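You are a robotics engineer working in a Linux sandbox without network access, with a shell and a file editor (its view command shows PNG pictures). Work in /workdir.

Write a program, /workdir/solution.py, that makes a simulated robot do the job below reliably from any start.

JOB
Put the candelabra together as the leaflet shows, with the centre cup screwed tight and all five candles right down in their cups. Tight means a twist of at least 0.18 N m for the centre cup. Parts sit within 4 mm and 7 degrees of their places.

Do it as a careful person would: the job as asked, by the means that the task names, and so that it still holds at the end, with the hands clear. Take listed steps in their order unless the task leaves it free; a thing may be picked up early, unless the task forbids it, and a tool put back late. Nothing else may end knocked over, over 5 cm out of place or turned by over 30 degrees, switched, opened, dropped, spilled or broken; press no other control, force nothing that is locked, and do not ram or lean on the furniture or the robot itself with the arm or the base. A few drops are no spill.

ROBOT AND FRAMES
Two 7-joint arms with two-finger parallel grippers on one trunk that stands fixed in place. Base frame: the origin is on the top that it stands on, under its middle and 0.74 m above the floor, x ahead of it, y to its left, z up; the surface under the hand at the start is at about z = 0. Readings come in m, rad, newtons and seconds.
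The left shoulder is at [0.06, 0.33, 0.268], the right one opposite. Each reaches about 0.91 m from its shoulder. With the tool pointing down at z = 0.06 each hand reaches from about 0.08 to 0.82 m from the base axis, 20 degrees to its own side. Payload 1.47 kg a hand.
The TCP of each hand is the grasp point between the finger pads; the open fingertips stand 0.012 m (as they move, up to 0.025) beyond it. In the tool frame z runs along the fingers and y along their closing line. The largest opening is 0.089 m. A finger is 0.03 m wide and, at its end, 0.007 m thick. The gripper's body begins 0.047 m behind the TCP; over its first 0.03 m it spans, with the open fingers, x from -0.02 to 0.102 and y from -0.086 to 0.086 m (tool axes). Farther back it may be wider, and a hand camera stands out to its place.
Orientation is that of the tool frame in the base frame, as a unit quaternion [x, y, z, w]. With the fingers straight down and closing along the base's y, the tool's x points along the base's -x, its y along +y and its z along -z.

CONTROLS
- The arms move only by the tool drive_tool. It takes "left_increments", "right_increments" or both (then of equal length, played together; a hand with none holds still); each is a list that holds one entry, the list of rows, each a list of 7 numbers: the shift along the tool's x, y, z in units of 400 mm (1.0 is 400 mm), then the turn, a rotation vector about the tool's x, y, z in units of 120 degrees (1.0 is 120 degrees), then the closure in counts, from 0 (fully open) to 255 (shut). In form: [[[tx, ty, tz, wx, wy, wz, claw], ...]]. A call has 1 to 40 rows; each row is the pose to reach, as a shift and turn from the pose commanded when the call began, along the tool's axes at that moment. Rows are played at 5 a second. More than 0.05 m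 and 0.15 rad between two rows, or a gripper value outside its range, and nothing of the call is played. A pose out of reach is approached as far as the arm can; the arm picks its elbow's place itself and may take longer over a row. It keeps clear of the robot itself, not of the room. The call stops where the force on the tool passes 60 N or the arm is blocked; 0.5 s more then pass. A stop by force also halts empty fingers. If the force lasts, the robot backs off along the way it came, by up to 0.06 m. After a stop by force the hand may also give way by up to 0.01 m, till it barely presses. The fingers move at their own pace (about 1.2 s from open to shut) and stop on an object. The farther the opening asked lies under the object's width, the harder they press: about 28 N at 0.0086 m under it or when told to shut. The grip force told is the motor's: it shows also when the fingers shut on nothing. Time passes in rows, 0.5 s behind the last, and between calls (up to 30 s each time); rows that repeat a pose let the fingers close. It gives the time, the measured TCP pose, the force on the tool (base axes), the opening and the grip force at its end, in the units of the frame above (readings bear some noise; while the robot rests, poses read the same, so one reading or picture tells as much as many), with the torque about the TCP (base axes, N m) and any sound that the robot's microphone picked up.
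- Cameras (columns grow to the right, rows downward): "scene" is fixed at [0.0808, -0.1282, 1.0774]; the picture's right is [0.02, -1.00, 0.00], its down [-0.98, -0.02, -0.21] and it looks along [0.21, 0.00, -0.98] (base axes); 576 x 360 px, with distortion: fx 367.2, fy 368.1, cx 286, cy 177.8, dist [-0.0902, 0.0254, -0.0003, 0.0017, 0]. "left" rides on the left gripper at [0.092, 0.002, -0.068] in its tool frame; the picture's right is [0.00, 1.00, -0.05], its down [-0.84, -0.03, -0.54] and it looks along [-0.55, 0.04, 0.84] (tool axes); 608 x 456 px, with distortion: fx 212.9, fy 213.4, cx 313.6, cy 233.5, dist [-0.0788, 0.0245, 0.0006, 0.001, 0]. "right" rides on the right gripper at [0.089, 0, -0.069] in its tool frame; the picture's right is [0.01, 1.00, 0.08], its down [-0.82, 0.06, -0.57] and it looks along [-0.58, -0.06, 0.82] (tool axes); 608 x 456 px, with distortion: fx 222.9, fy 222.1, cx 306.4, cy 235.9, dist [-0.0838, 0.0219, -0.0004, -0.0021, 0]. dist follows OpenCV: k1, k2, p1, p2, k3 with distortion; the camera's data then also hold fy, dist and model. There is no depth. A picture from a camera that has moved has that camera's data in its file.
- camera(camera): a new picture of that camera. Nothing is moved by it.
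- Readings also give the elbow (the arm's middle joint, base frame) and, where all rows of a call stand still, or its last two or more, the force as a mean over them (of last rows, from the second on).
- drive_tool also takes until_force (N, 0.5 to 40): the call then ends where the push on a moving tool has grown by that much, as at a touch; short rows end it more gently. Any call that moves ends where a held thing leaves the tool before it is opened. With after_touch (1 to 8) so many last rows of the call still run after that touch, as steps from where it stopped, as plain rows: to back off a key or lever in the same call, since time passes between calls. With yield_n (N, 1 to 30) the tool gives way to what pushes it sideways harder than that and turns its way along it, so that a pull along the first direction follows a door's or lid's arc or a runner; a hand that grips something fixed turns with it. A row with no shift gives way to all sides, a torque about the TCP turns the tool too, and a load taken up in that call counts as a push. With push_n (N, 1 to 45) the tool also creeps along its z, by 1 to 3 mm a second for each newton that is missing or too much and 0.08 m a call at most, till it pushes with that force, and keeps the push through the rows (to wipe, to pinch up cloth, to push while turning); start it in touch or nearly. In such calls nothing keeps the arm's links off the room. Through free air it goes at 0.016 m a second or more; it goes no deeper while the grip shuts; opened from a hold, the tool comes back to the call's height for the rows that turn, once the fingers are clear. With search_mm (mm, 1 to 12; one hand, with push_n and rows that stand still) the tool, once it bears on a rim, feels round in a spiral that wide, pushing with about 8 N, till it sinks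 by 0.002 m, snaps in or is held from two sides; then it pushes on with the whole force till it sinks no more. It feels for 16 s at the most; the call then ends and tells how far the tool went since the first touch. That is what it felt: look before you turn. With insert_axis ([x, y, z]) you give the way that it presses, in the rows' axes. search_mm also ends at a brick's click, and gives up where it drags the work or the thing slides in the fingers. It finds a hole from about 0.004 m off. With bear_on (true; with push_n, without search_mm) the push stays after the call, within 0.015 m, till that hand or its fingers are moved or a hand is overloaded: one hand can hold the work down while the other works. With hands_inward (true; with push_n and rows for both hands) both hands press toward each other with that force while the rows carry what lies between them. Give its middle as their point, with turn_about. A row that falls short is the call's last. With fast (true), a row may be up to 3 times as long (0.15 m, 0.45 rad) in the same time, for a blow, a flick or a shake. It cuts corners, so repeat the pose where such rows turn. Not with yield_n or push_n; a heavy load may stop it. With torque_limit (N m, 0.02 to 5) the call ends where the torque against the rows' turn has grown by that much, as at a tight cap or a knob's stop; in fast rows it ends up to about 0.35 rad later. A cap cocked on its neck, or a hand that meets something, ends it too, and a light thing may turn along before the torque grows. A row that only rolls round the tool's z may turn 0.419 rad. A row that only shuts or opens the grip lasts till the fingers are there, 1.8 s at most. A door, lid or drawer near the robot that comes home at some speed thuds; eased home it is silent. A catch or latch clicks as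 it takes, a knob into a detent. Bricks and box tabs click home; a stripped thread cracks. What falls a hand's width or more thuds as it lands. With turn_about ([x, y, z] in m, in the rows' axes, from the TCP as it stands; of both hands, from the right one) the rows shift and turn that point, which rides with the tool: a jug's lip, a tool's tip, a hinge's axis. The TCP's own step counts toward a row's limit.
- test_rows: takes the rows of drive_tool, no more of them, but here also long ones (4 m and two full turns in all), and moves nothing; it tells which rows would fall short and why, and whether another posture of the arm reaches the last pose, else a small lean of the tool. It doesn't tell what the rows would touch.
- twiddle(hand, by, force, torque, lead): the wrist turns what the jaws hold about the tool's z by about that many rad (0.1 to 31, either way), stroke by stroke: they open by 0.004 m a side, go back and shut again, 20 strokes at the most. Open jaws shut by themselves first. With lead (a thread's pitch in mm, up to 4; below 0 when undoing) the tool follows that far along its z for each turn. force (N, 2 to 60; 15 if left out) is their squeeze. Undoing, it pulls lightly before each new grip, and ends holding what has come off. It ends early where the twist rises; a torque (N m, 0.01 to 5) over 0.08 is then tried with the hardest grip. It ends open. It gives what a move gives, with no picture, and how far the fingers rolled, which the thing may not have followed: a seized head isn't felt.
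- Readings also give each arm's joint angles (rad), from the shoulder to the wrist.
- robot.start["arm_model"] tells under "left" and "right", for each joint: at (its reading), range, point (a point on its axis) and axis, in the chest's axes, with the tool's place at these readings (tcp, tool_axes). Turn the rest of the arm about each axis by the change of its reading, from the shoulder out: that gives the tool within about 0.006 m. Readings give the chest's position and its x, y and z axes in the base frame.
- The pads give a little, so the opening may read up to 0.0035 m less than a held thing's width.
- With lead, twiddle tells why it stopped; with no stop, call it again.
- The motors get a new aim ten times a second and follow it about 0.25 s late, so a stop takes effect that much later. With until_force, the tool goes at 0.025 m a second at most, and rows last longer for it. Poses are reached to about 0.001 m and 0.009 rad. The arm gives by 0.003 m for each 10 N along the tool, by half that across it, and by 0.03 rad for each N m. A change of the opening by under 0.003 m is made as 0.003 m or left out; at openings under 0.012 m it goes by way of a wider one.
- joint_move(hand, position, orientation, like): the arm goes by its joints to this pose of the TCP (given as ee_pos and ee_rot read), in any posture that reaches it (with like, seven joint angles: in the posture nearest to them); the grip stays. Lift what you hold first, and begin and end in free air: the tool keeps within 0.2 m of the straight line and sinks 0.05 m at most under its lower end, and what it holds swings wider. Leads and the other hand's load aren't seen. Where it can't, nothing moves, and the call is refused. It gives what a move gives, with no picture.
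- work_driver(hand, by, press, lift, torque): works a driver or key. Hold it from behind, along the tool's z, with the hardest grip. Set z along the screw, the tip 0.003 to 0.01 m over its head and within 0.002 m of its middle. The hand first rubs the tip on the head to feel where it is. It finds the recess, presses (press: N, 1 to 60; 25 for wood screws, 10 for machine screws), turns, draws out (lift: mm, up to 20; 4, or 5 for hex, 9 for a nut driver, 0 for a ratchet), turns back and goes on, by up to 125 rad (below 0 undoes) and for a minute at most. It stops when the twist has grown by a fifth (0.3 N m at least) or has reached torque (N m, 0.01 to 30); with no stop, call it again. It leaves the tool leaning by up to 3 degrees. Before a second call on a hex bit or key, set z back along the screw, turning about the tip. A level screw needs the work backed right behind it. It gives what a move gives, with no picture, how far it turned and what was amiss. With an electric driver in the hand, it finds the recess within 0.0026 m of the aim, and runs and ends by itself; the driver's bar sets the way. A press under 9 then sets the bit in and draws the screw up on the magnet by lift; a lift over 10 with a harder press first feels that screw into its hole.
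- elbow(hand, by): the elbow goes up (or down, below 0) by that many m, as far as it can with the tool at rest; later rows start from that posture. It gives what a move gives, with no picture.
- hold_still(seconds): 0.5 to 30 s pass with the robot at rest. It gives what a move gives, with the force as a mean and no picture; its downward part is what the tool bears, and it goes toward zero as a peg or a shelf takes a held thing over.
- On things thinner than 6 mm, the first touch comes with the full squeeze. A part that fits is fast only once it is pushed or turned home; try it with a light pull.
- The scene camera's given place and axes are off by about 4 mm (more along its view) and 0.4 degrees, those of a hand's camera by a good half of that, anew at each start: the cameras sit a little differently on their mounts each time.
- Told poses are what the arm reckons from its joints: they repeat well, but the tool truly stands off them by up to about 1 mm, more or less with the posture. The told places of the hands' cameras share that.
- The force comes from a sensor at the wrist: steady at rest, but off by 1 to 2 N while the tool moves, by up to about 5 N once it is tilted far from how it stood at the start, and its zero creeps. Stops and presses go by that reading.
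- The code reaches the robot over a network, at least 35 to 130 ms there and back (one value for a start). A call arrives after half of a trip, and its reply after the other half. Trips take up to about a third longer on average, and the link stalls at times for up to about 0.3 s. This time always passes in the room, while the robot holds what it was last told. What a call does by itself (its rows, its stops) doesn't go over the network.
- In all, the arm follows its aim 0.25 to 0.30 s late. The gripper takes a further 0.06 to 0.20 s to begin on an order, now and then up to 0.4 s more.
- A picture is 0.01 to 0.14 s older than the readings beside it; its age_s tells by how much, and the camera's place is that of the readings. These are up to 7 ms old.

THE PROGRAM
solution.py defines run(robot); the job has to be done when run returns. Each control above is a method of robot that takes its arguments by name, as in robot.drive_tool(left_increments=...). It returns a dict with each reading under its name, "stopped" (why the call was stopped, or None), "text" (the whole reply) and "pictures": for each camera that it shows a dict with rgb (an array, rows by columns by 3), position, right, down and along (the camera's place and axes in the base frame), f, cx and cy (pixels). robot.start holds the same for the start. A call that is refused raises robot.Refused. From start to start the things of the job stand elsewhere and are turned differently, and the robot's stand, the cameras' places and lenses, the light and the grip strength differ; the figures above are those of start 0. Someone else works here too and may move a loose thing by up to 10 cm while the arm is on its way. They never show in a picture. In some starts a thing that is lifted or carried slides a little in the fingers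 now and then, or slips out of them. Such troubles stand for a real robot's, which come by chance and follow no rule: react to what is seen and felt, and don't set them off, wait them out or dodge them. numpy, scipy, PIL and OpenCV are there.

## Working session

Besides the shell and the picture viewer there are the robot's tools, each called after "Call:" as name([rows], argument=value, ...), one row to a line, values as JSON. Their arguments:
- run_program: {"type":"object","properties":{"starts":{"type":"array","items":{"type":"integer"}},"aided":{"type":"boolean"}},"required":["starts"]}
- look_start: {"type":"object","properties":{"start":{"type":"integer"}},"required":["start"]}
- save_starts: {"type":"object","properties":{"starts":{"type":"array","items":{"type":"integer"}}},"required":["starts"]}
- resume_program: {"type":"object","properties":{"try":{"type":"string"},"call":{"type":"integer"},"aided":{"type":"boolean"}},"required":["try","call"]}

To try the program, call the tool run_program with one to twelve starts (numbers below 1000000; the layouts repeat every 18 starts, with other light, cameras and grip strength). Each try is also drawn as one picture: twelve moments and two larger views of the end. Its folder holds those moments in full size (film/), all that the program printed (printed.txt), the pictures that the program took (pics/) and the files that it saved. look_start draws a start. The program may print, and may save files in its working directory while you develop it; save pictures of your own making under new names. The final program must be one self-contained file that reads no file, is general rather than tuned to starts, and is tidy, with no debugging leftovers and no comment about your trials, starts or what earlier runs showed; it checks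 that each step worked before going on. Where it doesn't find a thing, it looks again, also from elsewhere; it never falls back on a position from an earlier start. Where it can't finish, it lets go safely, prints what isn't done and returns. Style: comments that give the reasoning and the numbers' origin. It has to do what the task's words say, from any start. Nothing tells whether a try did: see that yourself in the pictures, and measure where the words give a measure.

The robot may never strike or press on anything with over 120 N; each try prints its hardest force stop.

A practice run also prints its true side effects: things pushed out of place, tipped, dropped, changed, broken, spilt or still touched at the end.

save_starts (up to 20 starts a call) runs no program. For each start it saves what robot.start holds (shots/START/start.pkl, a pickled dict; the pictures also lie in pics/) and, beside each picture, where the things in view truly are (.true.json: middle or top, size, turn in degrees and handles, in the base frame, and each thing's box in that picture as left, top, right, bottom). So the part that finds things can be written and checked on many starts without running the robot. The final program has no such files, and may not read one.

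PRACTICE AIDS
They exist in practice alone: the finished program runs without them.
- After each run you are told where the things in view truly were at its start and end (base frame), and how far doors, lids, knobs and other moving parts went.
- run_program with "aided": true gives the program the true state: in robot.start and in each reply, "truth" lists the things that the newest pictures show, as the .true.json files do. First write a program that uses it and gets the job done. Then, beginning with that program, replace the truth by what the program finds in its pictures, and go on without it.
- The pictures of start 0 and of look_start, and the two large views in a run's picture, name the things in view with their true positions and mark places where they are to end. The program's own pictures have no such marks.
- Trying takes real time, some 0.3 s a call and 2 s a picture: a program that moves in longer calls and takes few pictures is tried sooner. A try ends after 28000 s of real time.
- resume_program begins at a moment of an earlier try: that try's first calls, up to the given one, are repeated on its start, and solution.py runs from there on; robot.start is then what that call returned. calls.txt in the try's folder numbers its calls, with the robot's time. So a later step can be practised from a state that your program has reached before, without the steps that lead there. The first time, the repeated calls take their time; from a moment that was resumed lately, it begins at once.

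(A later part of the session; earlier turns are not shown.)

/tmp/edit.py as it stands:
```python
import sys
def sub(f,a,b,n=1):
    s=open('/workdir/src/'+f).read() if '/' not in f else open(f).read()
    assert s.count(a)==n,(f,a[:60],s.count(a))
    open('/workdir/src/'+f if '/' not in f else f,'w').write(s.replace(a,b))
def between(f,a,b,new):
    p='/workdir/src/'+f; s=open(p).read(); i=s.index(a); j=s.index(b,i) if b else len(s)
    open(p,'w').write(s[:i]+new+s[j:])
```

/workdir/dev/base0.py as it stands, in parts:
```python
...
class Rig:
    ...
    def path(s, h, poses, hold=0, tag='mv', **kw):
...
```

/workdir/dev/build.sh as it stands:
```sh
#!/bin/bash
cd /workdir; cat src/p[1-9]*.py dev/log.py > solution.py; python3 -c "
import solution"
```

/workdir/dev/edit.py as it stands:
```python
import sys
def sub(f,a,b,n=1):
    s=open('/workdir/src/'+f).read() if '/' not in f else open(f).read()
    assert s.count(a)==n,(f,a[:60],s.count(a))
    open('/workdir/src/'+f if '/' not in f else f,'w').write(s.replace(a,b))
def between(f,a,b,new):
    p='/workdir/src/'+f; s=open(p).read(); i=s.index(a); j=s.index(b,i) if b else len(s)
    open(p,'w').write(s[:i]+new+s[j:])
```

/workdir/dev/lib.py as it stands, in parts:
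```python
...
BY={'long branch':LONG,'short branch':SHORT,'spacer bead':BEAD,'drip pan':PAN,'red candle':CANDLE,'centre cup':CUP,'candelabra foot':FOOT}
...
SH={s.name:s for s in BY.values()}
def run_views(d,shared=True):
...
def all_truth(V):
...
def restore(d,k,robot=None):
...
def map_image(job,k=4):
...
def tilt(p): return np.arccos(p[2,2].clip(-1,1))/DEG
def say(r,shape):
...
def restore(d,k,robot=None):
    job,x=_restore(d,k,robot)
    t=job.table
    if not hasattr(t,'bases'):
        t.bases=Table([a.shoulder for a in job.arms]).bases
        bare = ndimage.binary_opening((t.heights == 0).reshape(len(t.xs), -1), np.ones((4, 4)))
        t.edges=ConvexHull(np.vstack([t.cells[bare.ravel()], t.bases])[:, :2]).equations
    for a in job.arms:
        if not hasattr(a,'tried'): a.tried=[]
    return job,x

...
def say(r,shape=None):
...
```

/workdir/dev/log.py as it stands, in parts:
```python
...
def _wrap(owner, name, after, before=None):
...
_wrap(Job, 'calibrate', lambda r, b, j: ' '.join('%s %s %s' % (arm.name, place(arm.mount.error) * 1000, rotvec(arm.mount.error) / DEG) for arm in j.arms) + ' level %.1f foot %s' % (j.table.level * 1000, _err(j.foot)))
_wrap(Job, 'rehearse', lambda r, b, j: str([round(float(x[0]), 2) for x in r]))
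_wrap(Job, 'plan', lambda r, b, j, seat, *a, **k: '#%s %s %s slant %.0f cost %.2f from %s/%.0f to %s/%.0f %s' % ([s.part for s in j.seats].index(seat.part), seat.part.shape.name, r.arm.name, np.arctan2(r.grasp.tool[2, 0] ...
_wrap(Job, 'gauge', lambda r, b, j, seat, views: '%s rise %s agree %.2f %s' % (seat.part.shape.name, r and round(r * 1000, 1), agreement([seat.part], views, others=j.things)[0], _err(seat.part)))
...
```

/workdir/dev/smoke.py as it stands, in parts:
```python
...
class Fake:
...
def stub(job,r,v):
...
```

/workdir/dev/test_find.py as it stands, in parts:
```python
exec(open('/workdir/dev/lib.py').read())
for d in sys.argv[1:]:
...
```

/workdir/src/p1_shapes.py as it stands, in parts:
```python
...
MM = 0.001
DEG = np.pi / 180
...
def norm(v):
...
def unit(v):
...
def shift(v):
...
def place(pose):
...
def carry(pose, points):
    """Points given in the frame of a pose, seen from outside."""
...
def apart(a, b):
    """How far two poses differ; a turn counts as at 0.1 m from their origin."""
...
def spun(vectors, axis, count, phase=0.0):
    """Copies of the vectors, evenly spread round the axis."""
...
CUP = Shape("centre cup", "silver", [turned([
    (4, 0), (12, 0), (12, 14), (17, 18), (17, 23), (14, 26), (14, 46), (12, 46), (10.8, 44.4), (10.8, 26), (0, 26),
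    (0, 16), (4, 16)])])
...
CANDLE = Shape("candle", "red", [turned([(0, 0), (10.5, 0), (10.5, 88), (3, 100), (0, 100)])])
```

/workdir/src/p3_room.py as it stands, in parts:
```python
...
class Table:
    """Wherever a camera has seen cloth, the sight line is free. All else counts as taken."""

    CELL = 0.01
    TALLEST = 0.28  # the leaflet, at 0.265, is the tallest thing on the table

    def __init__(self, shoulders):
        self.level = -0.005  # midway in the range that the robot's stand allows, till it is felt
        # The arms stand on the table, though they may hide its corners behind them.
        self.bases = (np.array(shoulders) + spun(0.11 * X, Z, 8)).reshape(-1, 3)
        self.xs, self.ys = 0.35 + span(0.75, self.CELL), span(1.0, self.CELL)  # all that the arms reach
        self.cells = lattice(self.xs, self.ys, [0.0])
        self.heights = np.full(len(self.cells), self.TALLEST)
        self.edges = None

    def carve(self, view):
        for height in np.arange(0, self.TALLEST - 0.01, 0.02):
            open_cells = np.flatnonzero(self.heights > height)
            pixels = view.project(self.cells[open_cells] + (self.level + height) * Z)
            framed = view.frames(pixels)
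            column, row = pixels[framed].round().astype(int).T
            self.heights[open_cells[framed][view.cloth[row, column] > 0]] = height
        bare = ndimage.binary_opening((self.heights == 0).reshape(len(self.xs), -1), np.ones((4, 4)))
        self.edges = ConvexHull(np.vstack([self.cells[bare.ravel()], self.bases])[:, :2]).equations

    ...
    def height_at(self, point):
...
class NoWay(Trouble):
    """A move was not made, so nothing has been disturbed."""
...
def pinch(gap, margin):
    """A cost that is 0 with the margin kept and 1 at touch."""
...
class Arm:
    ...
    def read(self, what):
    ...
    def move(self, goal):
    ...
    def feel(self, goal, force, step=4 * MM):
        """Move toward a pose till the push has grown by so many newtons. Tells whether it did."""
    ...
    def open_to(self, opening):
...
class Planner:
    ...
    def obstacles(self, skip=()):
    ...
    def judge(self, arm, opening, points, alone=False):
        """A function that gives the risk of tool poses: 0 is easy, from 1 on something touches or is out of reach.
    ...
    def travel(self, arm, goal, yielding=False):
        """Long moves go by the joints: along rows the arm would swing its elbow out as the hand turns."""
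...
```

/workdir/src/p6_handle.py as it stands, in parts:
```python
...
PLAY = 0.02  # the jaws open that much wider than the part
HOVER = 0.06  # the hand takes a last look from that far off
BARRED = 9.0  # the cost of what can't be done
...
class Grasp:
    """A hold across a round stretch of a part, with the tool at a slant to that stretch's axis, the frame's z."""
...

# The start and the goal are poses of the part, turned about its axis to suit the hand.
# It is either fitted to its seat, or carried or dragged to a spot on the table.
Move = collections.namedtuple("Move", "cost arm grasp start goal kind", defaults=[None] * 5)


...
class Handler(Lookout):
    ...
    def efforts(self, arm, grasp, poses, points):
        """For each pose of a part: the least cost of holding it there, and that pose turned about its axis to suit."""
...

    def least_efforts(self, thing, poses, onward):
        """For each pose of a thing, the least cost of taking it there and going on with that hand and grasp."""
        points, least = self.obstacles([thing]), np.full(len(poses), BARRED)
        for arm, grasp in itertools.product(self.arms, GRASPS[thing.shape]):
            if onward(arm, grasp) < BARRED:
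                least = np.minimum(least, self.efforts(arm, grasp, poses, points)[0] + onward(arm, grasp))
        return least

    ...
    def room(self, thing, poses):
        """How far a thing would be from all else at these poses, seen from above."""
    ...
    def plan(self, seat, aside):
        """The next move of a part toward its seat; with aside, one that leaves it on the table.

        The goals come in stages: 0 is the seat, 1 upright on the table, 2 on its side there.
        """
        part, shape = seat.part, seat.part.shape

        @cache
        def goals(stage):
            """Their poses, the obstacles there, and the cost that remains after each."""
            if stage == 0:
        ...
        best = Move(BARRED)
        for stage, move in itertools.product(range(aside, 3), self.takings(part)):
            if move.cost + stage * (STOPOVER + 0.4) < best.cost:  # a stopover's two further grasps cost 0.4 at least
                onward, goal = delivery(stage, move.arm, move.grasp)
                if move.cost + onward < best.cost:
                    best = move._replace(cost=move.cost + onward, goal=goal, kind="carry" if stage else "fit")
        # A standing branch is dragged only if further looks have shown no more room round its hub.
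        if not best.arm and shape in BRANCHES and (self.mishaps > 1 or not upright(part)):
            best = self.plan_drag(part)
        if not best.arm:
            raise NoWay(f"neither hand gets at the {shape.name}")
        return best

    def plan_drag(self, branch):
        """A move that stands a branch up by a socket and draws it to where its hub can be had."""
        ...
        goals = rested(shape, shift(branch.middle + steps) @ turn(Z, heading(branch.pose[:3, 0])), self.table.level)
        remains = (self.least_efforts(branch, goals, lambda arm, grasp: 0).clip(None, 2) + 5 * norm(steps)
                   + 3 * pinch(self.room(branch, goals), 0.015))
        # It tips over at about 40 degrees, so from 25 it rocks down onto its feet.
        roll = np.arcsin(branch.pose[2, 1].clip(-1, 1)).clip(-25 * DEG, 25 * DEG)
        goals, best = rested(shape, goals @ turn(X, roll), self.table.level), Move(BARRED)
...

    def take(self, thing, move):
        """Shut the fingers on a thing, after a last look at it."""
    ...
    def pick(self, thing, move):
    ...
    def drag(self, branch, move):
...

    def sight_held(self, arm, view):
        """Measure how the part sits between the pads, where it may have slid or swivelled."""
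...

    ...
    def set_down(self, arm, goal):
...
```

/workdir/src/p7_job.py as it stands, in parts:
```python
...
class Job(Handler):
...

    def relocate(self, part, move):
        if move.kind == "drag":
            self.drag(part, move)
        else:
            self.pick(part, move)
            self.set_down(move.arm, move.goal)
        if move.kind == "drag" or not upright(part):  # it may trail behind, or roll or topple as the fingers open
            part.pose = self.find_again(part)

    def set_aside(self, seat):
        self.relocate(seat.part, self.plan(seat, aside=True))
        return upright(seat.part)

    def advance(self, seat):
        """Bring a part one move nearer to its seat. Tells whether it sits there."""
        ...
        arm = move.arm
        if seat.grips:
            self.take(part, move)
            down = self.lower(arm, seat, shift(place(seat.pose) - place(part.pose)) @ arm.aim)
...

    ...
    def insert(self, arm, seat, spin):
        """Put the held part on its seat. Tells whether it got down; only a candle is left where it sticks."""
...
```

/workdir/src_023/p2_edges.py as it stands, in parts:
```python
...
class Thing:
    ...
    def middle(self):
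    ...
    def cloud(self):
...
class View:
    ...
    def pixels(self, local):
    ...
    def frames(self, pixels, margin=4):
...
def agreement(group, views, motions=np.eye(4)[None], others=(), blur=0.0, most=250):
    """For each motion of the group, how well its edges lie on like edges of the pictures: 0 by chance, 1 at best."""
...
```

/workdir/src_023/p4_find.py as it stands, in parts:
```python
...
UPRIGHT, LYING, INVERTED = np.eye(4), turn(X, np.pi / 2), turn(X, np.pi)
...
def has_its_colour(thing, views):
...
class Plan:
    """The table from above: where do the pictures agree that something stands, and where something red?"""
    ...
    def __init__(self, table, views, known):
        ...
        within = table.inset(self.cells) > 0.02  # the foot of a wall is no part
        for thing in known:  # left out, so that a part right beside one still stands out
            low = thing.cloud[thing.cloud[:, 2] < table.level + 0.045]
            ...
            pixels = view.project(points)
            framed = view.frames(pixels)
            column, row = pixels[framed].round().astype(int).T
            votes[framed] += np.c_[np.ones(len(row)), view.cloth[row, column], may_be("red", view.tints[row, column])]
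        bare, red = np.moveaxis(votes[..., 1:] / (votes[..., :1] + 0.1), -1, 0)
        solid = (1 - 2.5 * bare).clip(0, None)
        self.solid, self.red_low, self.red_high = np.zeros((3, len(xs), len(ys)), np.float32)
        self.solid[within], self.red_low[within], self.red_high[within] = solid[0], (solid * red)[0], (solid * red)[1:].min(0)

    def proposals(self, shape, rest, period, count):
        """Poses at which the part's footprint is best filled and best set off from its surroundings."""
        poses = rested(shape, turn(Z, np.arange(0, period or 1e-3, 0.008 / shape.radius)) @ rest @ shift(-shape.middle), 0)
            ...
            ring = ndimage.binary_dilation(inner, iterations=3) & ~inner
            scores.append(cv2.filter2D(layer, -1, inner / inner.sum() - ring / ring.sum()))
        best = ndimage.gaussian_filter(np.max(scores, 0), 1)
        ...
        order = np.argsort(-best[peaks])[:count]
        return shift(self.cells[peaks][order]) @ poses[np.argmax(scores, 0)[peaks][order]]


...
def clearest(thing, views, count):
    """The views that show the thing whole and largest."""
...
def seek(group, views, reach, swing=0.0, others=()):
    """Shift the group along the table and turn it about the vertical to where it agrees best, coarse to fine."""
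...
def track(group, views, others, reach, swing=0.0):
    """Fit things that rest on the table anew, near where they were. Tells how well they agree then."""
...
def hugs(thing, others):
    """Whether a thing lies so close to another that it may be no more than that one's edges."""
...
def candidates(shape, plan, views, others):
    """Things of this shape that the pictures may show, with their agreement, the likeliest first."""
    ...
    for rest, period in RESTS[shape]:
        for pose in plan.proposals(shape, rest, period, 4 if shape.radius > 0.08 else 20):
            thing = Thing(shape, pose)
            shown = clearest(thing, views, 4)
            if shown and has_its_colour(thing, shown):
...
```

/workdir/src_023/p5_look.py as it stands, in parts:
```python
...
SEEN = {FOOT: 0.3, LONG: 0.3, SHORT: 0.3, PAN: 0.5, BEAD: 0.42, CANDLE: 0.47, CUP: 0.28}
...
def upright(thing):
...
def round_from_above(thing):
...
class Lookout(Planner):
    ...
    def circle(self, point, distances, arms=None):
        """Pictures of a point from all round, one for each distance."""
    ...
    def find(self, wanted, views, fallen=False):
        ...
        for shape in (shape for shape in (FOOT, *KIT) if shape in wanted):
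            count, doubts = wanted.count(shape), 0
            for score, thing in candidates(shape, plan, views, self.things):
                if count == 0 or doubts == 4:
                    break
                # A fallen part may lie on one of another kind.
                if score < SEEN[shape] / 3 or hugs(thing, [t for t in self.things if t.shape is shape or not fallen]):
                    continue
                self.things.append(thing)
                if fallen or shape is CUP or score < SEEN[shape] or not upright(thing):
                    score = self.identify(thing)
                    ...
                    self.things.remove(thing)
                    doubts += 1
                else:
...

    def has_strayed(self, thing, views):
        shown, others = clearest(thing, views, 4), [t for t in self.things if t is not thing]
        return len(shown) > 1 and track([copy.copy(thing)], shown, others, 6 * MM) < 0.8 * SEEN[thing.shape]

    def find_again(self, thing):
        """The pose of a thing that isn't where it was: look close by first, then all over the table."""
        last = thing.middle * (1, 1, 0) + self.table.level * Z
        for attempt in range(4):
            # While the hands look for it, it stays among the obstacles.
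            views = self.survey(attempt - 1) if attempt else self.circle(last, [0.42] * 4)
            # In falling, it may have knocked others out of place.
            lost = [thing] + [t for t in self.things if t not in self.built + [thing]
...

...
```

View /workdir/view/a.png

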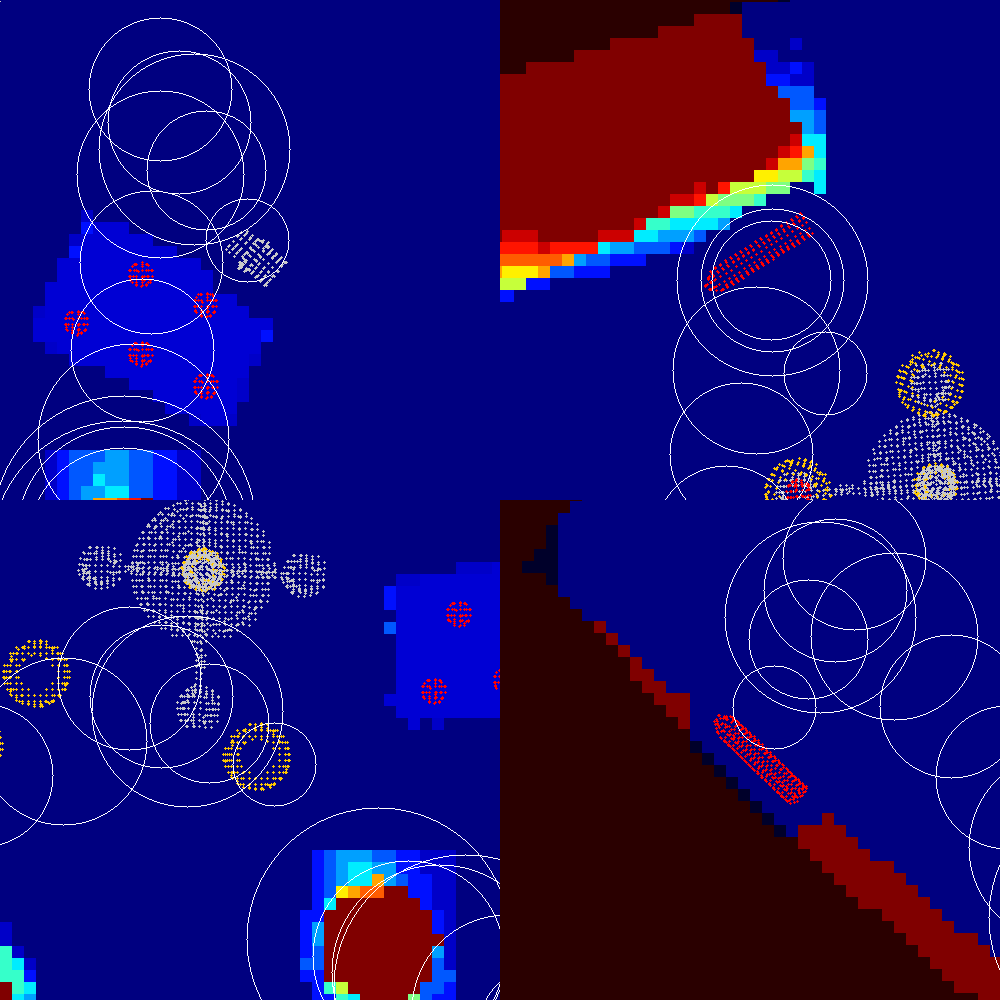

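```bash
cd /workdir && cat > /tmp/e.py <<'E'
import sys; sys.path.insert(0,'dev')
from edit import *
f='p3_room.py'
sub(f,'''        # The arms stand on the table, though they may hide its corners behind them.
        self.bases = (np.array(shoulders) + spun(0.11 * X, Z, 8)).reshape(-1, 3)
''','''        self.shoulders = np.array(shoulders)
''')
sub(f,'''is the tallest thing on the table
''','''is the tallest thing on the table
    BASE = 0.11  # the radius of the arms' bases, which stand on it and may hide its corners
''')
sub(f,'''        self.edges = ConvexHull(np.vstack([self.cells[bare.ravel()], self.bases])[:, :2]).equations''',
'''        corners = np.vstack([self.cells[bare.ravel()], *(self.shoulders + spun(self.BASE * X, Z, 8))])
        self.edges = ConvexHull(corners[:, :2]).equations''')
sub('p4_find.py','''        for thing in known:  # left out''','''        for shoulder in table.shoulders:
            within &= norm((self.cells - shoulder)[..., :2]) > table.BASE
        for thing in known:  # left out''')
sub('dev/lib.py',"""    if not hasattr(t,'bases'):
        t.bases=Table([a.shoulder for a in job.arms]).bases""","""    if not hasattr(t,'shoulders'):
        t.shoulders=np.array([a.shoulder for a in job.arms]); t.bases=(t.shoulders+spun(.11*X,Z,8)).reshape(-1,3)""")
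sub('dev/test_find.py','Table()','Table([[.06,.33,0],[.06,-.33,0]])'); sub('dev/test_id.py','Table()','Table([[.06,.33,0],[.06,-.33,0]])')
E
python3 /tmp/e.py; cat > dev/test_rank.py <<'E'
# replays the candidate ranking of every search for a fallen part
exec(open('/workdir/dev/lib.py').read())
import re
def searches(d):
    looks=[]; snap=None; out=[]; prev=''
    for l in open(d+'/printed.txt'):
        m=re.search(r'\] look (\d+)',l)
        if m: looks.append(int(m[1]))
        m=re.search(r'==== recover .*snap (\d+)',l)
        if m: snap=int(m[1])
        m=re.match(r'\* candidates (.*) \[',l)
        if m and snap is not None and looks: out.append((snap,m[1],looks))
        if l.startswith('*') and 'has_strayed' not in l: looks=[]
    return out
if __name__=='__main__':
  for d in sys.argv[1:]:
    S=searches(d)
    if not S: continue
    V,M,L=run_views(d,False); seen=collections.Counter()
    for snap,name,looks in S:
        job,seat=restore(d,snap); shape=SH[name]; vs=[V[i] for i in looks]
        if seat.part.shape is not shape: continue
        known=[t for t in job.things if t is not seat.part]
        tr=[x for x in all_truth(vs) if BY.get(x['name']) is shape and not any(t.shape is shape and norm(t.middle-x['centre'])<0.02 for t in known)]
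        if not tr: continue
        x=tr[0]; key=(name,tuple(np.round(x['centre'],2)),len(looks)>5); seen[key]+=1
        if seen[key]>1: continue
        plan=Plan(job.table,vs,known); c=[c for c in candidates(shape,plan,vs,known) if not hugs(c[1],[t for t in known if t.shape is shape])]
        f=lambda t:'%d/%d'%(100*t[0],100*getattr(t[1],'fill',0))
        print(d[-7:],name[-6:],len(looks),'tilt',x['tilt'],' '.join(('*%s*' if norm((t[1].middle-x['centre'])[:2])<0.018 else '%s')%f(t) for t in c[:8]),flush=True)
E
cp src/p4_find.py /tmp/p4.bak
python3 - <<'E'
import sys; sys.path.insert(0,'dev')
from edit import *
f='p4_find.py'
sub(f,"return shift(self.cells[peaks][order]) @ poses[np.argmax(scores, 0)[peaks][order]]","return zip(best[peaks][order], shift(self.cells[peaks][order]) @ poses[np.argmax(scores, 0)[peaks][order]])")
sub(f,"for pose in plan.proposals","for fill, pose in plan.proposals")
sub(f,"            thing = Thing(shape, pose)\n","            thing = Thing(shape, pose); thing.fill=fill\n")
E
(python3 dev/test_rank.py runs/023_start{4,26,14,1,15} > /tmp/r1.txt 2>&1 & python3 dev/test_rank.py runs/023_start{18,17,2,6,12} runs/021_start* > /tmp/r2.txt 2>&1; wait); cat /tmp/r1.txt /tmp/r2.txt
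```

```text
_start4 branch 4 tilt 79 *35/60* *23/60* *11/55* 8/40 7/42 6/42 1/34
_start4 branch 4 tilt 0 *48/58* 15/33 14/44 *11/47* 9/39 *8/47* 7/40 6/31
_start4 re cup 4 tilt 90 20/45 16/41 15/38 13/38 11/43 12/43 10/43 9/50
_start4 re cup 16 tilt 90 18/29 18/31 15/34 *13/40* 14/36 13/41 13/31 12/38
start26 re cup 4 tilt 79 27/41 31/38 17/34 16/44 16/37 *15/41* 13/55 16/33
start26 re cup 16 tilt 79 *22/32* *19/35* 18/33 19/37 *12/32* *12/36* 12/38 12/38
start14 re cup 4 tilt 90 36/33 33/34 22/37 *21/62* *16/73* 16/53 15/33 14/39
start14 re cup 12 tilt 90 *23/48* 21/34 16/34 29/33 15/41 *13/66* 14/39 14/32
_start1 bead 4 tilt 0 *77/66* *37/63* 31/37 21/34 7/32
_start1 branch 4 tilt 79 *42/57* *34/57* *18/42* 13/33 13/29 12/33 12/29 12/29
_start1 branch 4 tilt 0 *54/45* *14/44* *11/44* 20/30 6/30 5/33 17/30 1/30
_start1 ip pan 4 tilt 0 *73/56* *58/56* 0/33 -14/33
_start1 ip pan 4 tilt 0 *84/75* *68/75* 22/39 8/31 8/39 4/32 -5/31 -10/32
_start1 candle 4 tilt 90 *71/64* *61/64* *60/64* 57/40 48/42 32/42 32/44 30/26
_start1 candle 18 tilt 90 *79/59* *66/59* *60/59*
start15 branch 4 tilt 79 *37/62* *26/63* 17/38 15/51 15/43 *13/49*
start15 re cup 4 tilt 79 *20/65* 17/53 16/48 16/42 13/44 13/39 12/37 12/45
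start15 re cup 4 tilt 80 21/34 20/42 21/37 19/37 18/40 *18/50* *18/71* 16/33
start15 re cup 17 tilt 80 *25/66* *19/46* 17/35 16/44 15/51 16/36 16/37 15/32
start15 ip pan 4 tilt 0 *72/76* *55/76*
start15 candle 4 tilt 90 39/17 *39/50* 39/47 38/48 37/44 36/53 *34/51* 32/55
start18 re cup 4 tilt 79 26/44 19/70 19/45 *18/53* *18/53* 17/33 17/56 15/36
start18 branch 4 tilt 0 28/54 25/59 23/53 23/50 *18/51* 17/47 *16/51* 15/46
start18 branch 15 tilt 0 *58/40* *19/50* *17/50* 10/29 6/31 6/29 5/29 3/29
start18 branch 4 tilt 0 *48/52* *16/50* *15/50*
start18 branch 4 tilt 0 *51/53* *16/49* 15/36 15/38 *15/49* 14/31 11/32 11/31
start18 branch 4 tilt 0 *57/53* *21/41* 18/37 17/42 15/35 *14/41* 14/38 13/34
start18 branch 4 tilt 0 *47/58* *21/51* *21/51* 19/35 18/37 14/38 13/35
start18 ip pan 4 tilt 0 *80/75* *62/75* 26/43 21/35 11/43 10/37 6/35 4/34
start18 candle 4 tilt 90 *53/56* *49/56* *41/56* 36/23 32/16 33/18 26/16 21/23
start18 candle 4 tilt 90 74/13 *69/69* 59/12 *57/70* *54/70* 54/13 44/13 42/42
start17 re cup 4 tilt 90 *25/42* 25/37 17/39 15/33 13/39 *13/35* 12/48 13/38
start17 re cup 4 tilt 90 31/39 22/46 *20/52* 19/49 *17/68* 18/45 16/55 17/41
start17 branch 4 tilt 79 *35/54* *31/54* 18/35 14/35 14/35 *11/39* 10/34 6/35
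start17 branch 4 tilt 0 14/37
start17 bead 4 tilt 78 17/40 17/40 16/37 11/40 11/42 10/38 10/36 10/35
start17 bead 16 tilt 78 39/35 24/34 19/34 15/33 6/34 4/33
_start2 bead 4 tilt 0 *79/72* *43/66* 19/39 17/41
_start2 ip pan 4 tilt 0 *76/74* *63/74*
_start2 candle 4 tilt 0 *73/44* 64/52 57/38 56/45 54/45 51/53 51/38 50/38
_start0 branch 4 tilt 0 *49/67* 27/43 25/42 25/53 23/37 21/37 19/37 17/37
_start0 re cup 4 tilt 0 *49/65* 28/39 *24/65* 23/35 20/32 19/51 16/40 15/33
start10 bead 4 tilt 0 *74/64* *45/59* 26/34 12/34 12/35 4/35 30/41
start11 ip pan 4 tilt 0 *78/77* *62/77* 5/31 -4/31
start12 ip pan 4 tilt 0 *68/76* *51/76* 16/40 27/38 8/42 1/40 11/36 9/36
start13 branch 4 tilt 0 *49/56* 15/35 *14/58* 13/33 *11/58* 9/35 11/33 3/35
start13 re cup 4 tilt 0 *54/66* *31/66* 19/40 16/43 16/38 14/43 14/44 15/35
start13 candle 4 tilt 0 *62/53* 43/18 28/12 25/18 24/12 24/17 3/33 1/25
_start3 re cup 4 tilt 0 *60/62* *34/62* 33/33 28/52 23/42 18/42 21/34 18/32
_start3 re cup 4 tilt 0 *58/51* 31/51 30/33 *29/51* 20/44 19/43 19/32 19/34
_start5 ip pan 4 tilt 0 *80/76* *61/76*
_start5 re cup 4 tilt 0 *42/61* 24/41 *21/61* 15/39 16/35 14/50 14/47 15/38
_start5 ip pan 4 tilt 0 *82/71* *67/71* 45/34 26/34
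_start6 branch 4 tilt 0 *51/49* *17/48* 15/44 *13/48* 12/50 12/46 8/45 8/45
_start6 branch 4 tilt 0 *57/51* *19/44* 14/36 *14/44* 11/49 10/32 9/32 9/33
_start6 branch 4 tilt 0 *42/54* *18/57* *12/57* 8/33 2/32 0/33 11/36 -1/33
_start6 branch 16 tilt 0 *41/43* *21/52* *9/52* 11/34 4/42 9/43 9/36 8/33
_start7 ip pan 4 tilt 0 *86/78* *67/78* 17/34 7/34 6/37 -11/37
_start7 ip pan 4 tilt 0 *88/78* *68/78* 4/39 -9/39
_start7 candle 4 tilt 0 *74/53* 43/15 42/38 31/37 30/38 26/15 24/16 24/38
_start9 ip pan 4 tilt 0 *80/77* *64/77*
_start9 ip pan 4 tilt 0 *80/73* *65/73* 31/46 23/37 8/37
_start9 ip pan 4 tilt 0 *80/75* *64/75*
_start9 ip pan 4 tilt 0 *80/75* *63/75*
```

```bash
cd /workdir && cat > /tmp/mk.py <<'E'
__name__='x'
exec(open('/workdir/dev/test_rank.py').read())
def cases(runs,name='centre cup'):
  for d in runs:
    S=searches(d); V,M,L=run_views(d,False); seen=collections.Counter()
    for snap,nm,looks in S:
        if nm!=name: continue
        job,seat=restore(d,snap); shape=SH[name]; vs=[V[i] for i in looks]
        if seat.part.shape is not shape: continue
        known=[t for t in job.things if t is not seat.part]
        tr=[x for x in all_truth(vs) if BY.get(x['name']) is shape and not any(t.shape is shape and norm(t.middle-x['centre'])<0.02 for t in known)]
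        if not tr or tr[0]['tilt']<30: continue
        x=tr[0]; key=(name,tuple(np.round(x['centre'],2)),len(looks)>5); seen[key]+=1
        if seen[key]==1: yield d,job,vs,known,x
E
cat > /tmp/a.py <<'E'
exec(open('/tmp/mk.py').read())
ims=[]
for d,job,vs,known,x in cases(['runs/023_start%d'%i for i in (4,14,15,18)]):
    if len(ims)==6: break
    plan=Plan(job.table,vs,known); c=candidates(CUP,plan,vs,known)
    im=cv2.cvtColor((plan.solid*255).astype(np.uint8),cv2.COLOR_GRAY2BGR)
    H=job.table.heights.reshape(len(job.table.xs),-1)
    h=H[((plan.cells[...,0]-job.table.xs[0])/.01).round().astype(int),((plan.cells[...,1]-job.table.ys[0])/.01).round().astype(int)]
    im[h>0]=im[h>0]//2+(90,0,0)
    px=lambda p:(int((p[1]-plan.cells[0,0,1])/.003),int((p[0]-plan.cells[0,0,0])/.003))
    for i,(s,t) in enumerate(c[:8]): cv2.circle(im,px(t.middle),8,(0,0,255)); cv2.putText(im,str(i),px(t.middle+.02),0,0.4,(0,255,255))
    cv2.circle(im,px(x['centre']),14,(0,255,0)); ims.append(im)
cv2.imwrite('view/a.png',np.vstack([np.hstack(ims[i:i+2]) for i in (0,2,4)]))
E
python3 /tmp/a.py
```

```text
(no output)
```

View /workdir/view/a.png

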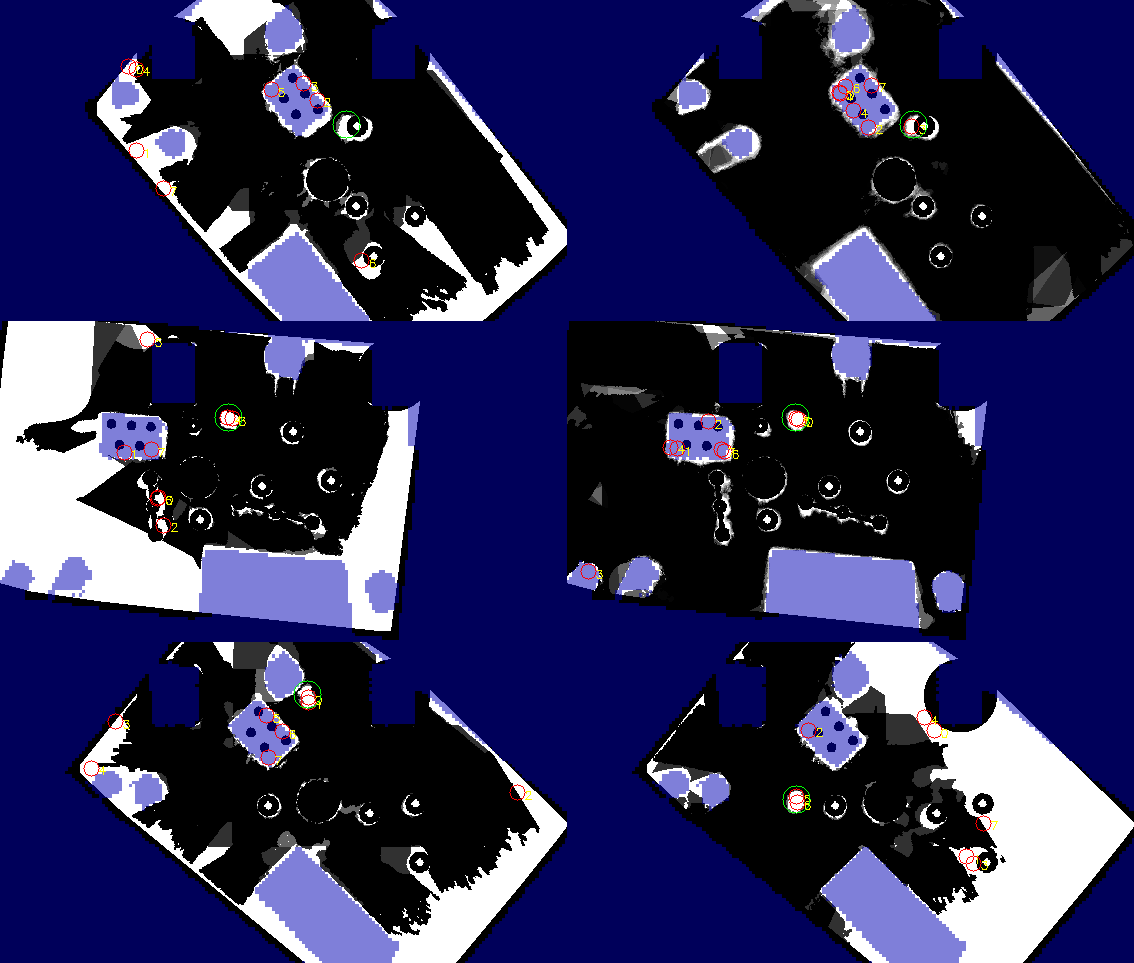

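```bash
cd /workdir && cp /tmp/p4.bak src/p4_find.py && cat > /tmp/e.py <<'E'
import sys; sys.path.insert(0,'dev')
from edit import *
f='p4_find.py'
sub(f,'''            framed = view.frames(pixels)
            column, row = pixels[framed].round().astype(int).T
            votes''','''            framed = view.frames(pixels) & (unit(view.eye - points)[..., 2] > 0.5)  # cloth is hard to tell at a low angle
            column, row = pixels[framed].round().astype(int).T
            votes''')
sub(f,'''        solid = (1 - 2.5 * bare).clip(0, None)
        self.solid, self.red_low, self.red_high = np.zeros((3, len(xs), len(ys)), np.float32)
        self.solid[within], self.red_low[within], self.red_high[within] = solid[0], (solid * red)[0], (solid * red)[1:].min(0)
''','''        seen = votes[..., 0] > 0
        solid = seen * (1 - 2.5 * bare).clip(0, None)
        layers = np.zeros((4, len(xs), len(ys)), np.float32)
        layers[:, within] = seen[0], solid[0], (solid * red)[0], (solid * red)[1:].min(0)
        self.seen, self.solid, self.red_low, self.red_high = layers
''')
sub(f,'''        """Poses at which the part's footprint is best filled and best set off from its surroundings."""''',
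'''        """The poses at which the part's footprint is best filled and set off from its surroundings, with that contrast."""''')
sub(f,'''            scores.append(cv2.filter2D(layer, -1, inner / inner.sum() - ring / ring.sum()))''',
'''            filled, beset, seen = (cv2.filter2D(image, -1, mask / mask.sum())
                                   for image, mask in ((layer, inner), (layer, ring), (self.seen, ring)))
            scores.append(filled - beset / (seen + 0.05))''')
sub(f,"return shift(self.cells[peaks][order]) @ poses[np.argmax(scores, 0)[peaks][order]]","return zip(shift(self.cells[peaks][order]) @ poses[np.argmax(scores, 0)[peaks][order]], best[peaks][order])")
between(f,'        for pose in plan.proposals',None,'''        for pose, contrast in plan.proposals(shape, rest, period, 4 if shape.radius > 0.08 else 20):
            thing = Thing(shape, pose)
            shown = clearest(thing, views, 4)
            if shown and has_its_colour(thing, shown):
                seek([thing], shown, 0.012, 0.016 / shape.radius if period else 0)
                # From afar a pan looks the same either way up; upright is the likelier.
                score = agreement([thing], shown)[0] - 0.15 * (rest is INVERTED)
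                # Where the map shows something tall, it is more likely a tin.
                doubt = plan.table.height_at(thing.middle) / 2 + 0.3 * hugs(thing, others) - 0.3 * contrast
                thing.fill = contrast
                found.append((score - doubt, score, thing))
    return [(score, thing) for _, score, thing in sorted(found, key=lambda entry: -entry[0])]
''')
E
python3 /tmp/e.py; (python3 dev/test_rank.py runs/023_start{4,26,14,1,15} > /tmp/r1.txt 2>&1 & python3 dev/test_rank.py runs/023_start{18,17,2,6,12} runs/021_start* > /tmp/r2.txt 2>&1; wait); cat /tmp/r1.txt /tmp/r2.txt | grep -v "tilt 0 \*" | cut -c1-75
```

```text
_start4 branch 4 tilt 79 *35/60* *23/60* *11/55* 11/32 13/33 9/33 12/32 13/
_start4 re cup 4 tilt 90 19/29 17/32 14/40 18/29 12/42 19/34 13/34 11/38
_start4 re cup 16 tilt 90 18/32 18/29 13/39 15/32 *12/36* 15/31 13/36 17/31
start26 re cup 4 tilt 79 *15/43* 17/35 16/35 15/32 12/38 16/26 14/30 *12/33
start26 re cup 16 tilt 79 *22/34* *19/38* 18/36 *14/38* 16/32 19/40 *12/34*
start14 re cup 4 tilt 90 36/29 *21/63* *16/74* 22/33 16/45 14/39 15/32 15/2
start14 re cup 12 tilt 90 *23/50* *13/67* 21/34 15/40 29/36 *10/50* 14/40 1
_start1 branch 4 tilt 79 *42/58* *34/58* *18/44* 12/30 12/29 12/28 11/28 13
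_start1 candle 4 tilt 90 *71/65* *61/65* *60/65*
_start1 candle 18 tilt 90 *79/59* *66/59* *60/59*
start15 branch 4 tilt 79 *37/63* *26/63* *13/49* 14/37 15/30 12/34 9/31 8/2
start15 re cup 4 tilt 79 *20/65* 17/55 16/34 24/28 15/35 5/55 9/42 5/51
start15 re cup 4 tilt 80 *18/72* *18/52* 20/39 21/30 14/53 23/33 19/36 20/3
start15 re cup 17 tilt 80 *16/67* *19/48* 15/53 16/38 15/39 14/41 15/30 13/
start15 candle 4 tilt 90 *39/50* 37/49 *34/51* 33/42 *27/51* 28/41 27/42 25
start18 re cup 4 tilt 79 19/71 28/37 27/34 26/32 *18/55* *18/54* 18/31 22/3
start18 candle 4 tilt 90 *53/57* *49/57* *41/57* 44/11 36/21 33/16 34/17 33
start18 candle 4 tilt 90 *69/69* *57/71* *54/71* 42/18 40/18 39/18 35/13 23
start17 re cup 4 tilt 90 *25/45* 25/40 16/34 *13/37* 10/39 14/33 10/39 8/42
start17 re cup 4 tilt 90 31/35 28/38 *17/69* *20/53* 18/42 22/30 19/31 19/3
start17 branch 4 tilt 79 *34/54* *31/54* 17/34 18/31 14/32 15/29 14/31 *11/
start17 branch 4 tilt 0 16/35 12/41 *13/31* 15/34 11/31 10/31 *9/31*
start17 bead 4 tilt 78 22/30 10/40 7/37
start17 bead 16 tilt 78 34/31 25/30 25/32 20/30 6/29 5/28
```

```bash
cd /workdir && cat > /tmp/e.py <<'E'
import sys; sys.path.insert(0,'dev')
from edit import *
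f='p4_find.py'
sub(f,'''                # Where the map shows something tall, it is more likely a tin.
                doubt = plan.table.height_at(thing.middle) / 2 + 0.3 * hugs(thing, others) - 0.3 * contrast
                thing.fill = contrast
                found.append((score - doubt, score, thing))''','''                # Where the map shows something tall, it is more likely a tin; among candles, a corner of their block.
                on_block = any(t.shape is CANDLE and norm((t.middle - thing.middle)[:2]) < 0.035 for t in others)
                doubt = plan.table.height_at(thing.middle) / 2 + 0.3 * hugs(thing, others) + 0.1 * on_block
                thing.fill = contrast
                found.append((score + 0.3 * contrast - doubt, score, thing))''')
f='p5_look.py'
sub(f,'count, doubts = wanted.count(shape), 0','count, refuted = wanted.count(shape), []')
sub(f,'if count == 0 or doubts == 4:','if count == 0 or len(refuted) == 4:')
sub(f,'''                if score < SEEN[shape] / 3 or hugs(thing, [t for t in self.things if t.shape is shape or not fallen]):
                    continue
                self.things.append(thing)
''','''                if score < SEEN[shape] / 3 or hugs(thing, refuted + [t for t in self.things if t.shape is shape or not fallen]):
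                    continue
                proposal = copy.copy(thing)
                self.things.append(thing)
''')
sub(f,'doubts += 1','refuted.append(proposal)')
between(f,'    def has_strayed(','    def find_again(','''    def has_strayed(self, thing, views):
        """Whether the pictures show that a thing is gone from its place. If it was only nudged, they are followed."""
        shown, others, nudged = clearest(thing, views, 4), [t for t in self.things if t is not thing], copy.copy(thing)
        if len(shown) < 2:
            return False
        score = track([nudged], shown, others, 0.012, 0 if round_from_above(thing) else 0.012 / thing.shape.radius)
        if score > SEEN[thing.shape] and apart(nudged.pose, thing.pose) > 3 * MM:
            thing.pose = nudged.pose
        return score < 0.8 * SEEN[thing.shape]

''')
E
python3 /tmp/e.py; (python3 dev/test_rank.py runs/023_start{4,26,14,15} > /tmp/r1.txt 2>&1 & python3 dev/test_rank.py runs/023_start{18,17} > /tmp/r2.txt 2>&1; wait); cat /tmp/r1.txt /tmp/r2.txt | grep "cup" | cut -c1-75; sed -i '/thing.fill = contrast/d' src/p4_find.py
cat > /tmp/a.py <<'E'
exec(open('/tmp/mk.py').read())
for d in sys.argv[1:]:
    S=searches(d); V,M,L=run_views(d,False)
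    for snap,nm,looks in S[:9]:
        job,seat=restore(d,snap); vs=[V[i] for i in looks]; tr=all_truth(vs)
        for t in job.things:
            if t in job.built or t is seat.part or (len(looks)<6 and norm((t.middle-seat.part.middle)[:2])>0.3): continue
            c=[x for x in tr if BY.get(x['name']) is t.shape]
            if not c: continue
            e0=min(norm(t.middle-x['centre']) for x in c); r=job.has_strayed(t,vs); e1=min(norm(t.middle-x['centre']) for x in c)
            if r or e0>0.004 or e1>0.003: print(d[-7:],snap,len(looks),t.shape.name,r,round(e0*1000),round(e1*1000))
E
(python3 /tmp/a.py runs/023_start{1,4,2} > /tmp/r1.txt 2>&1 & python3 /tmp/a.py runs/023_start{15,18} > /tmp/r2.txt 2>&1; wait); cat /tmp/r1.txt /tmp/r2.txt | column -c 160
```

```text
_start4 re cup 4 tilt 90 19/29 17/32 14/40 18/29 12/42 19/34 11/38 10/36
_start4 re cup 16 tilt 90 18/29 13/39 15/32 *12/36* 13/36 17/31 15/34 9/38
start26 re cup 4 tilt 79 *15/43* 17/35 16/35 15/32 12/38 14/30 *12/33* 12/3
start26 re cup 16 tilt 79 *22/34* *19/38* 18/36 *14/38* 16/32 19/40 *12/34*
start14 re cup 4 tilt 90 36/29 *21/63* *16/74* 22/33 16/45 14/39 15/32 15/2
start14 re cup 12 tilt 90 *23/50* *13/67* 15/40 29/36 *10/50* 14/40 14/35 1
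start15 re cup 4 tilt 79 *20/65* 17/55 16/34 24/28 15/35 5/55 9/42 5/51
start15 re cup 4 tilt 80 *18/72* *18/52* 20/39 21/30 14/53 23/33 20/30 15/3
start15 re cup 17 tilt 80 *16/67* *19/48* 15/53 16/38 15/39 15/30 12/38 *5/
start18 re cup 4 tilt 79 19/71 28/37 27/34 26/32 *18/55* *18/54* 18/31 22/3
start17 re cup 4 tilt 90 *25/45* 25/40 *13/37* 10/39 14/33 10/39 8/42 9/42
start17 re cup 4 tilt 90 31/35 28/38 *17/69* *20/53* 22/30 19/31 19/39 23/4bash: column: command not found
```

```bash
cd /workdir && cat /tmp/r1.txt /tmp/r2.txt | paste - - - 
```

```text
_start1 2 4 long branch False 1 3	_start1 2 4 centre cup False 318 318	_start4 4 4 candle False 3 3
_start4 8 4 candle False 3 3	_start4 12 4 drip pan False 11 2	_start4 12 16 drip pan False 11 1
_start4 12 16 drip pan False 11 1	_start4 12 16 drip pan False 11 0	start15 9 4 drip pan False 2 5
start18 6 4 drip pan False 2 4	start18 15 4 drip pan True 36 36	start18 15 4 centre cup True 125 125
```

```bash
cd /workdir && cat > /tmp/e.py <<'E'
import sys; sys.path.insert(0,'dev')
from edit import *
sub('p5_look.py','apart(nudged.pose, thing.pose) > 3 * MM','apart(nudged.pose, thing.pose) > 5 * MM')
f='p6_handle.py'
sub(f,'''
# The start and the goal are poses of the part, turned about its axis to suit the hand.
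# It is either fitted to its seat, or carried or dragged to a spot on the table.
''','''POKES = [Grasp(UPRIGHT, 0, 0.003, slant * DEG, 12) for slant in (0, 20, -20, 40)]  # empty fingers, to push with

# The start and the goal are poses of the part, turned about its axis to suit the hand.
# It is either fitted to its seat, or carried or dragged to a spot on the table.
''')
sub(f,'def least_efforts(self, thing, poses, onward):','def least_efforts(self, thing, poses, onward=lambda arm, grasp: 0):')
sub(f,'''        remains = (self.least_efforts(branch, goals, lambda arm, grasp: 0).clip(None, 2) + 5 * norm(steps)
                   + 3 * pinch(self.room(branch, goals), 0.015))
''','''        remains = self.least_efforts(branch, goals).clip(None, 2) + 5 * norm(steps) + 3 * pinch(self.room(branch, goals), 0.015)
''')
sub(f,'''            best = self.plan_drag(part)
        if not best.arm:
            raise NoWay(f"neither hand gets at the {shape.name}")
        return best
''','''            return self.plan_drag(part)
        return best
''')
sub(f,'''        """The next move of a part toward its seat; with aside, one that leaves it on the table.
''','''        """The next move of a part toward its seat, if there is any; with aside, one that leaves it on the table.
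''')
sub(f,'''    def sight_held(''','''    def nudge(self, part):
        """Push a part that no grasp gets at by 40 mm toward more room."""
        ways, options = spun(X, Z, 12)[:, 0], []
        goals = shift(0.04 * ways) @ part.pose
        remains = self.least_efforts(part, goals).clip(None, 2) + 3 * pinch(self.room(part, goals), 0.08)
        behind = ((part.cloud - part.middle) @ ways.T).min(0)[:, None] - 0.03  # leaves the fingers some 12 mm off it
        starts = shift(np.r_[part.middle[:2], part.cloud[:, 2].min()] + behind * ways)
        for arm, poke in itertools.product(self.arms, POKES):
            costs, spots = self.efforts(arm, poke, starts, self.obstacles())
            tools = self.tools(poke, spots)
            risks = self.judge(arm, PLAY, self.obstacles([part]), alone=True)(shift(0.052 * ways) @ tools)
            options += zip(costs + risks + BARRED * (risks > 1) + remains, itertools.repeat(arm), tools, ways)
        cost, arm, tool, way = min(options, key=lambda option: option[0])
        if cost > BARRED:
            raise NoWay(f"neither hand gets at the {part.shape.name}")
        arm.tried.append(tool)
        arm.open_to(PLAY)
        self.travel(arm, tool @ shift(-HOVER * Z))
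        if not arm.feel(tool, 4):
            arm.feel(shift(0.052 * way) @ tool, 6)
            arm.feel(tool, 6)
        arm.move(tool @ shift(-HOVER * Z))
        part.pose = shift(0.04 * way) @ part.pose

    def sight_held(''')
f='p7_job.py'
between(f,'    def relocate(','    def set_aside(','''    def relocate(self, part, move):
        if move.kind == "carry":
            self.pick(part, move)
            self.set_down(move.arm, move.goal)
        elif move.kind == "drag":
            self.drag(part, move)
        elif self.mishaps > 1 and not (part.shape is CANDLE and upright(part)):
            self.nudge(part)
        else:  # further looks may show more room round it
            raise NoWay(f"neither hand gets at the {part.shape.name}")
        if move.kind != "carry" or not upright(part):  # it may trail behind, roll or topple
            part.pose = self.find_again(part)

''')
sub(f,'        if seat.grips:\n            self.take(part, move)','        if seat.grips and arm:\n            self.take(part, move)')
sub('dev/log.py',"lambda r, b, j, seat, *a, **k: '#%s %s %s slant","lambda r, b, j, seat, *a, **k: r.arm and '#%s %s %s slant")
sub('dev/log.py',"_wrap(Job, 'rehearse'","_wrap(Job, 'nudge', lambda r, b, j, t: '%s from %s to %s' % (t.shape.name, b, t.middle), lambda j, t: t.middle)\n_wrap(Job, 'rehearse'")
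E
python3 /tmp/e.py; cat > /tmp/a.py <<'E'
__name__='x'
exec(open('dev/smoke.py').read())
ims=[]
for d,k in (('runs/023_start26',18),('runs/023_start1',41),('runs/023_start18',33),('runs/021_start0',1)):
    r=Fake(); job,loc=restore(d,k,r); seat=loc['seat'] if isinstance(loc,dict) else loc; job.mishaps=2; p=seat.part; stub(job,r,None)
    im=map_image(job,12); px=lambda q:(int((job.table.ys[-1]-q[1])*1200+6),int((job.table.xs[-1]-q[0])*1200+6)); c=px(p.middle)
    for n in range(3):
        t=time.time(); a=p.middle
        for arm in job.arms: arm.tried=[]
        try: job.nudge(p)
        except NoWay as e: print(d,e); break
        arm=[a for a in job.arms if a.tried][0]; tool=arm.tried[-1]
        cv2.arrowedLine(im,px(a),px(p.middle),(0,255,0),2); cv2.line(im,px(carry(tool,.025*Z)),px(carry(tool,-.1*Z)),(255,0,255),2)
        m=job.plan(seat,False); print(d,arm.name,round(180-tilt(tool)),round(time.time()-t),m.arm and say(m))
        if m.arm: break
    ims.append(im[c[1]-200:c[1]+200,c[0]-200:c[0]+200])
cv2.imwrite('view/a.png',np.vstack([np.hstack(ims[:2]),np.hstack(ims[2:])]))
E
python3 /tmp/a.py
```

```text
runs/023_start26 right 20 3 right slant -32 cost 2.36 from [ 0.3  -0.46  0.01]/90 to [ 0.3   0.04 -0.  ]/0 carry
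runs/023_start1 left 40 15 right slant 148 cost 3.77 from [0.56 0.19 0.  ]/90 to [ 0.5  -0.17  0.  ]/90 carry
runs/023_start18 neither hand gets at the drip pan
runs/021_start0 right 0 3 left slant 0 cost 1.10 from [ 0.52 -0.05 -0.  ]/0 to [ 0.37 -0.18  0.09]/0 fit
```

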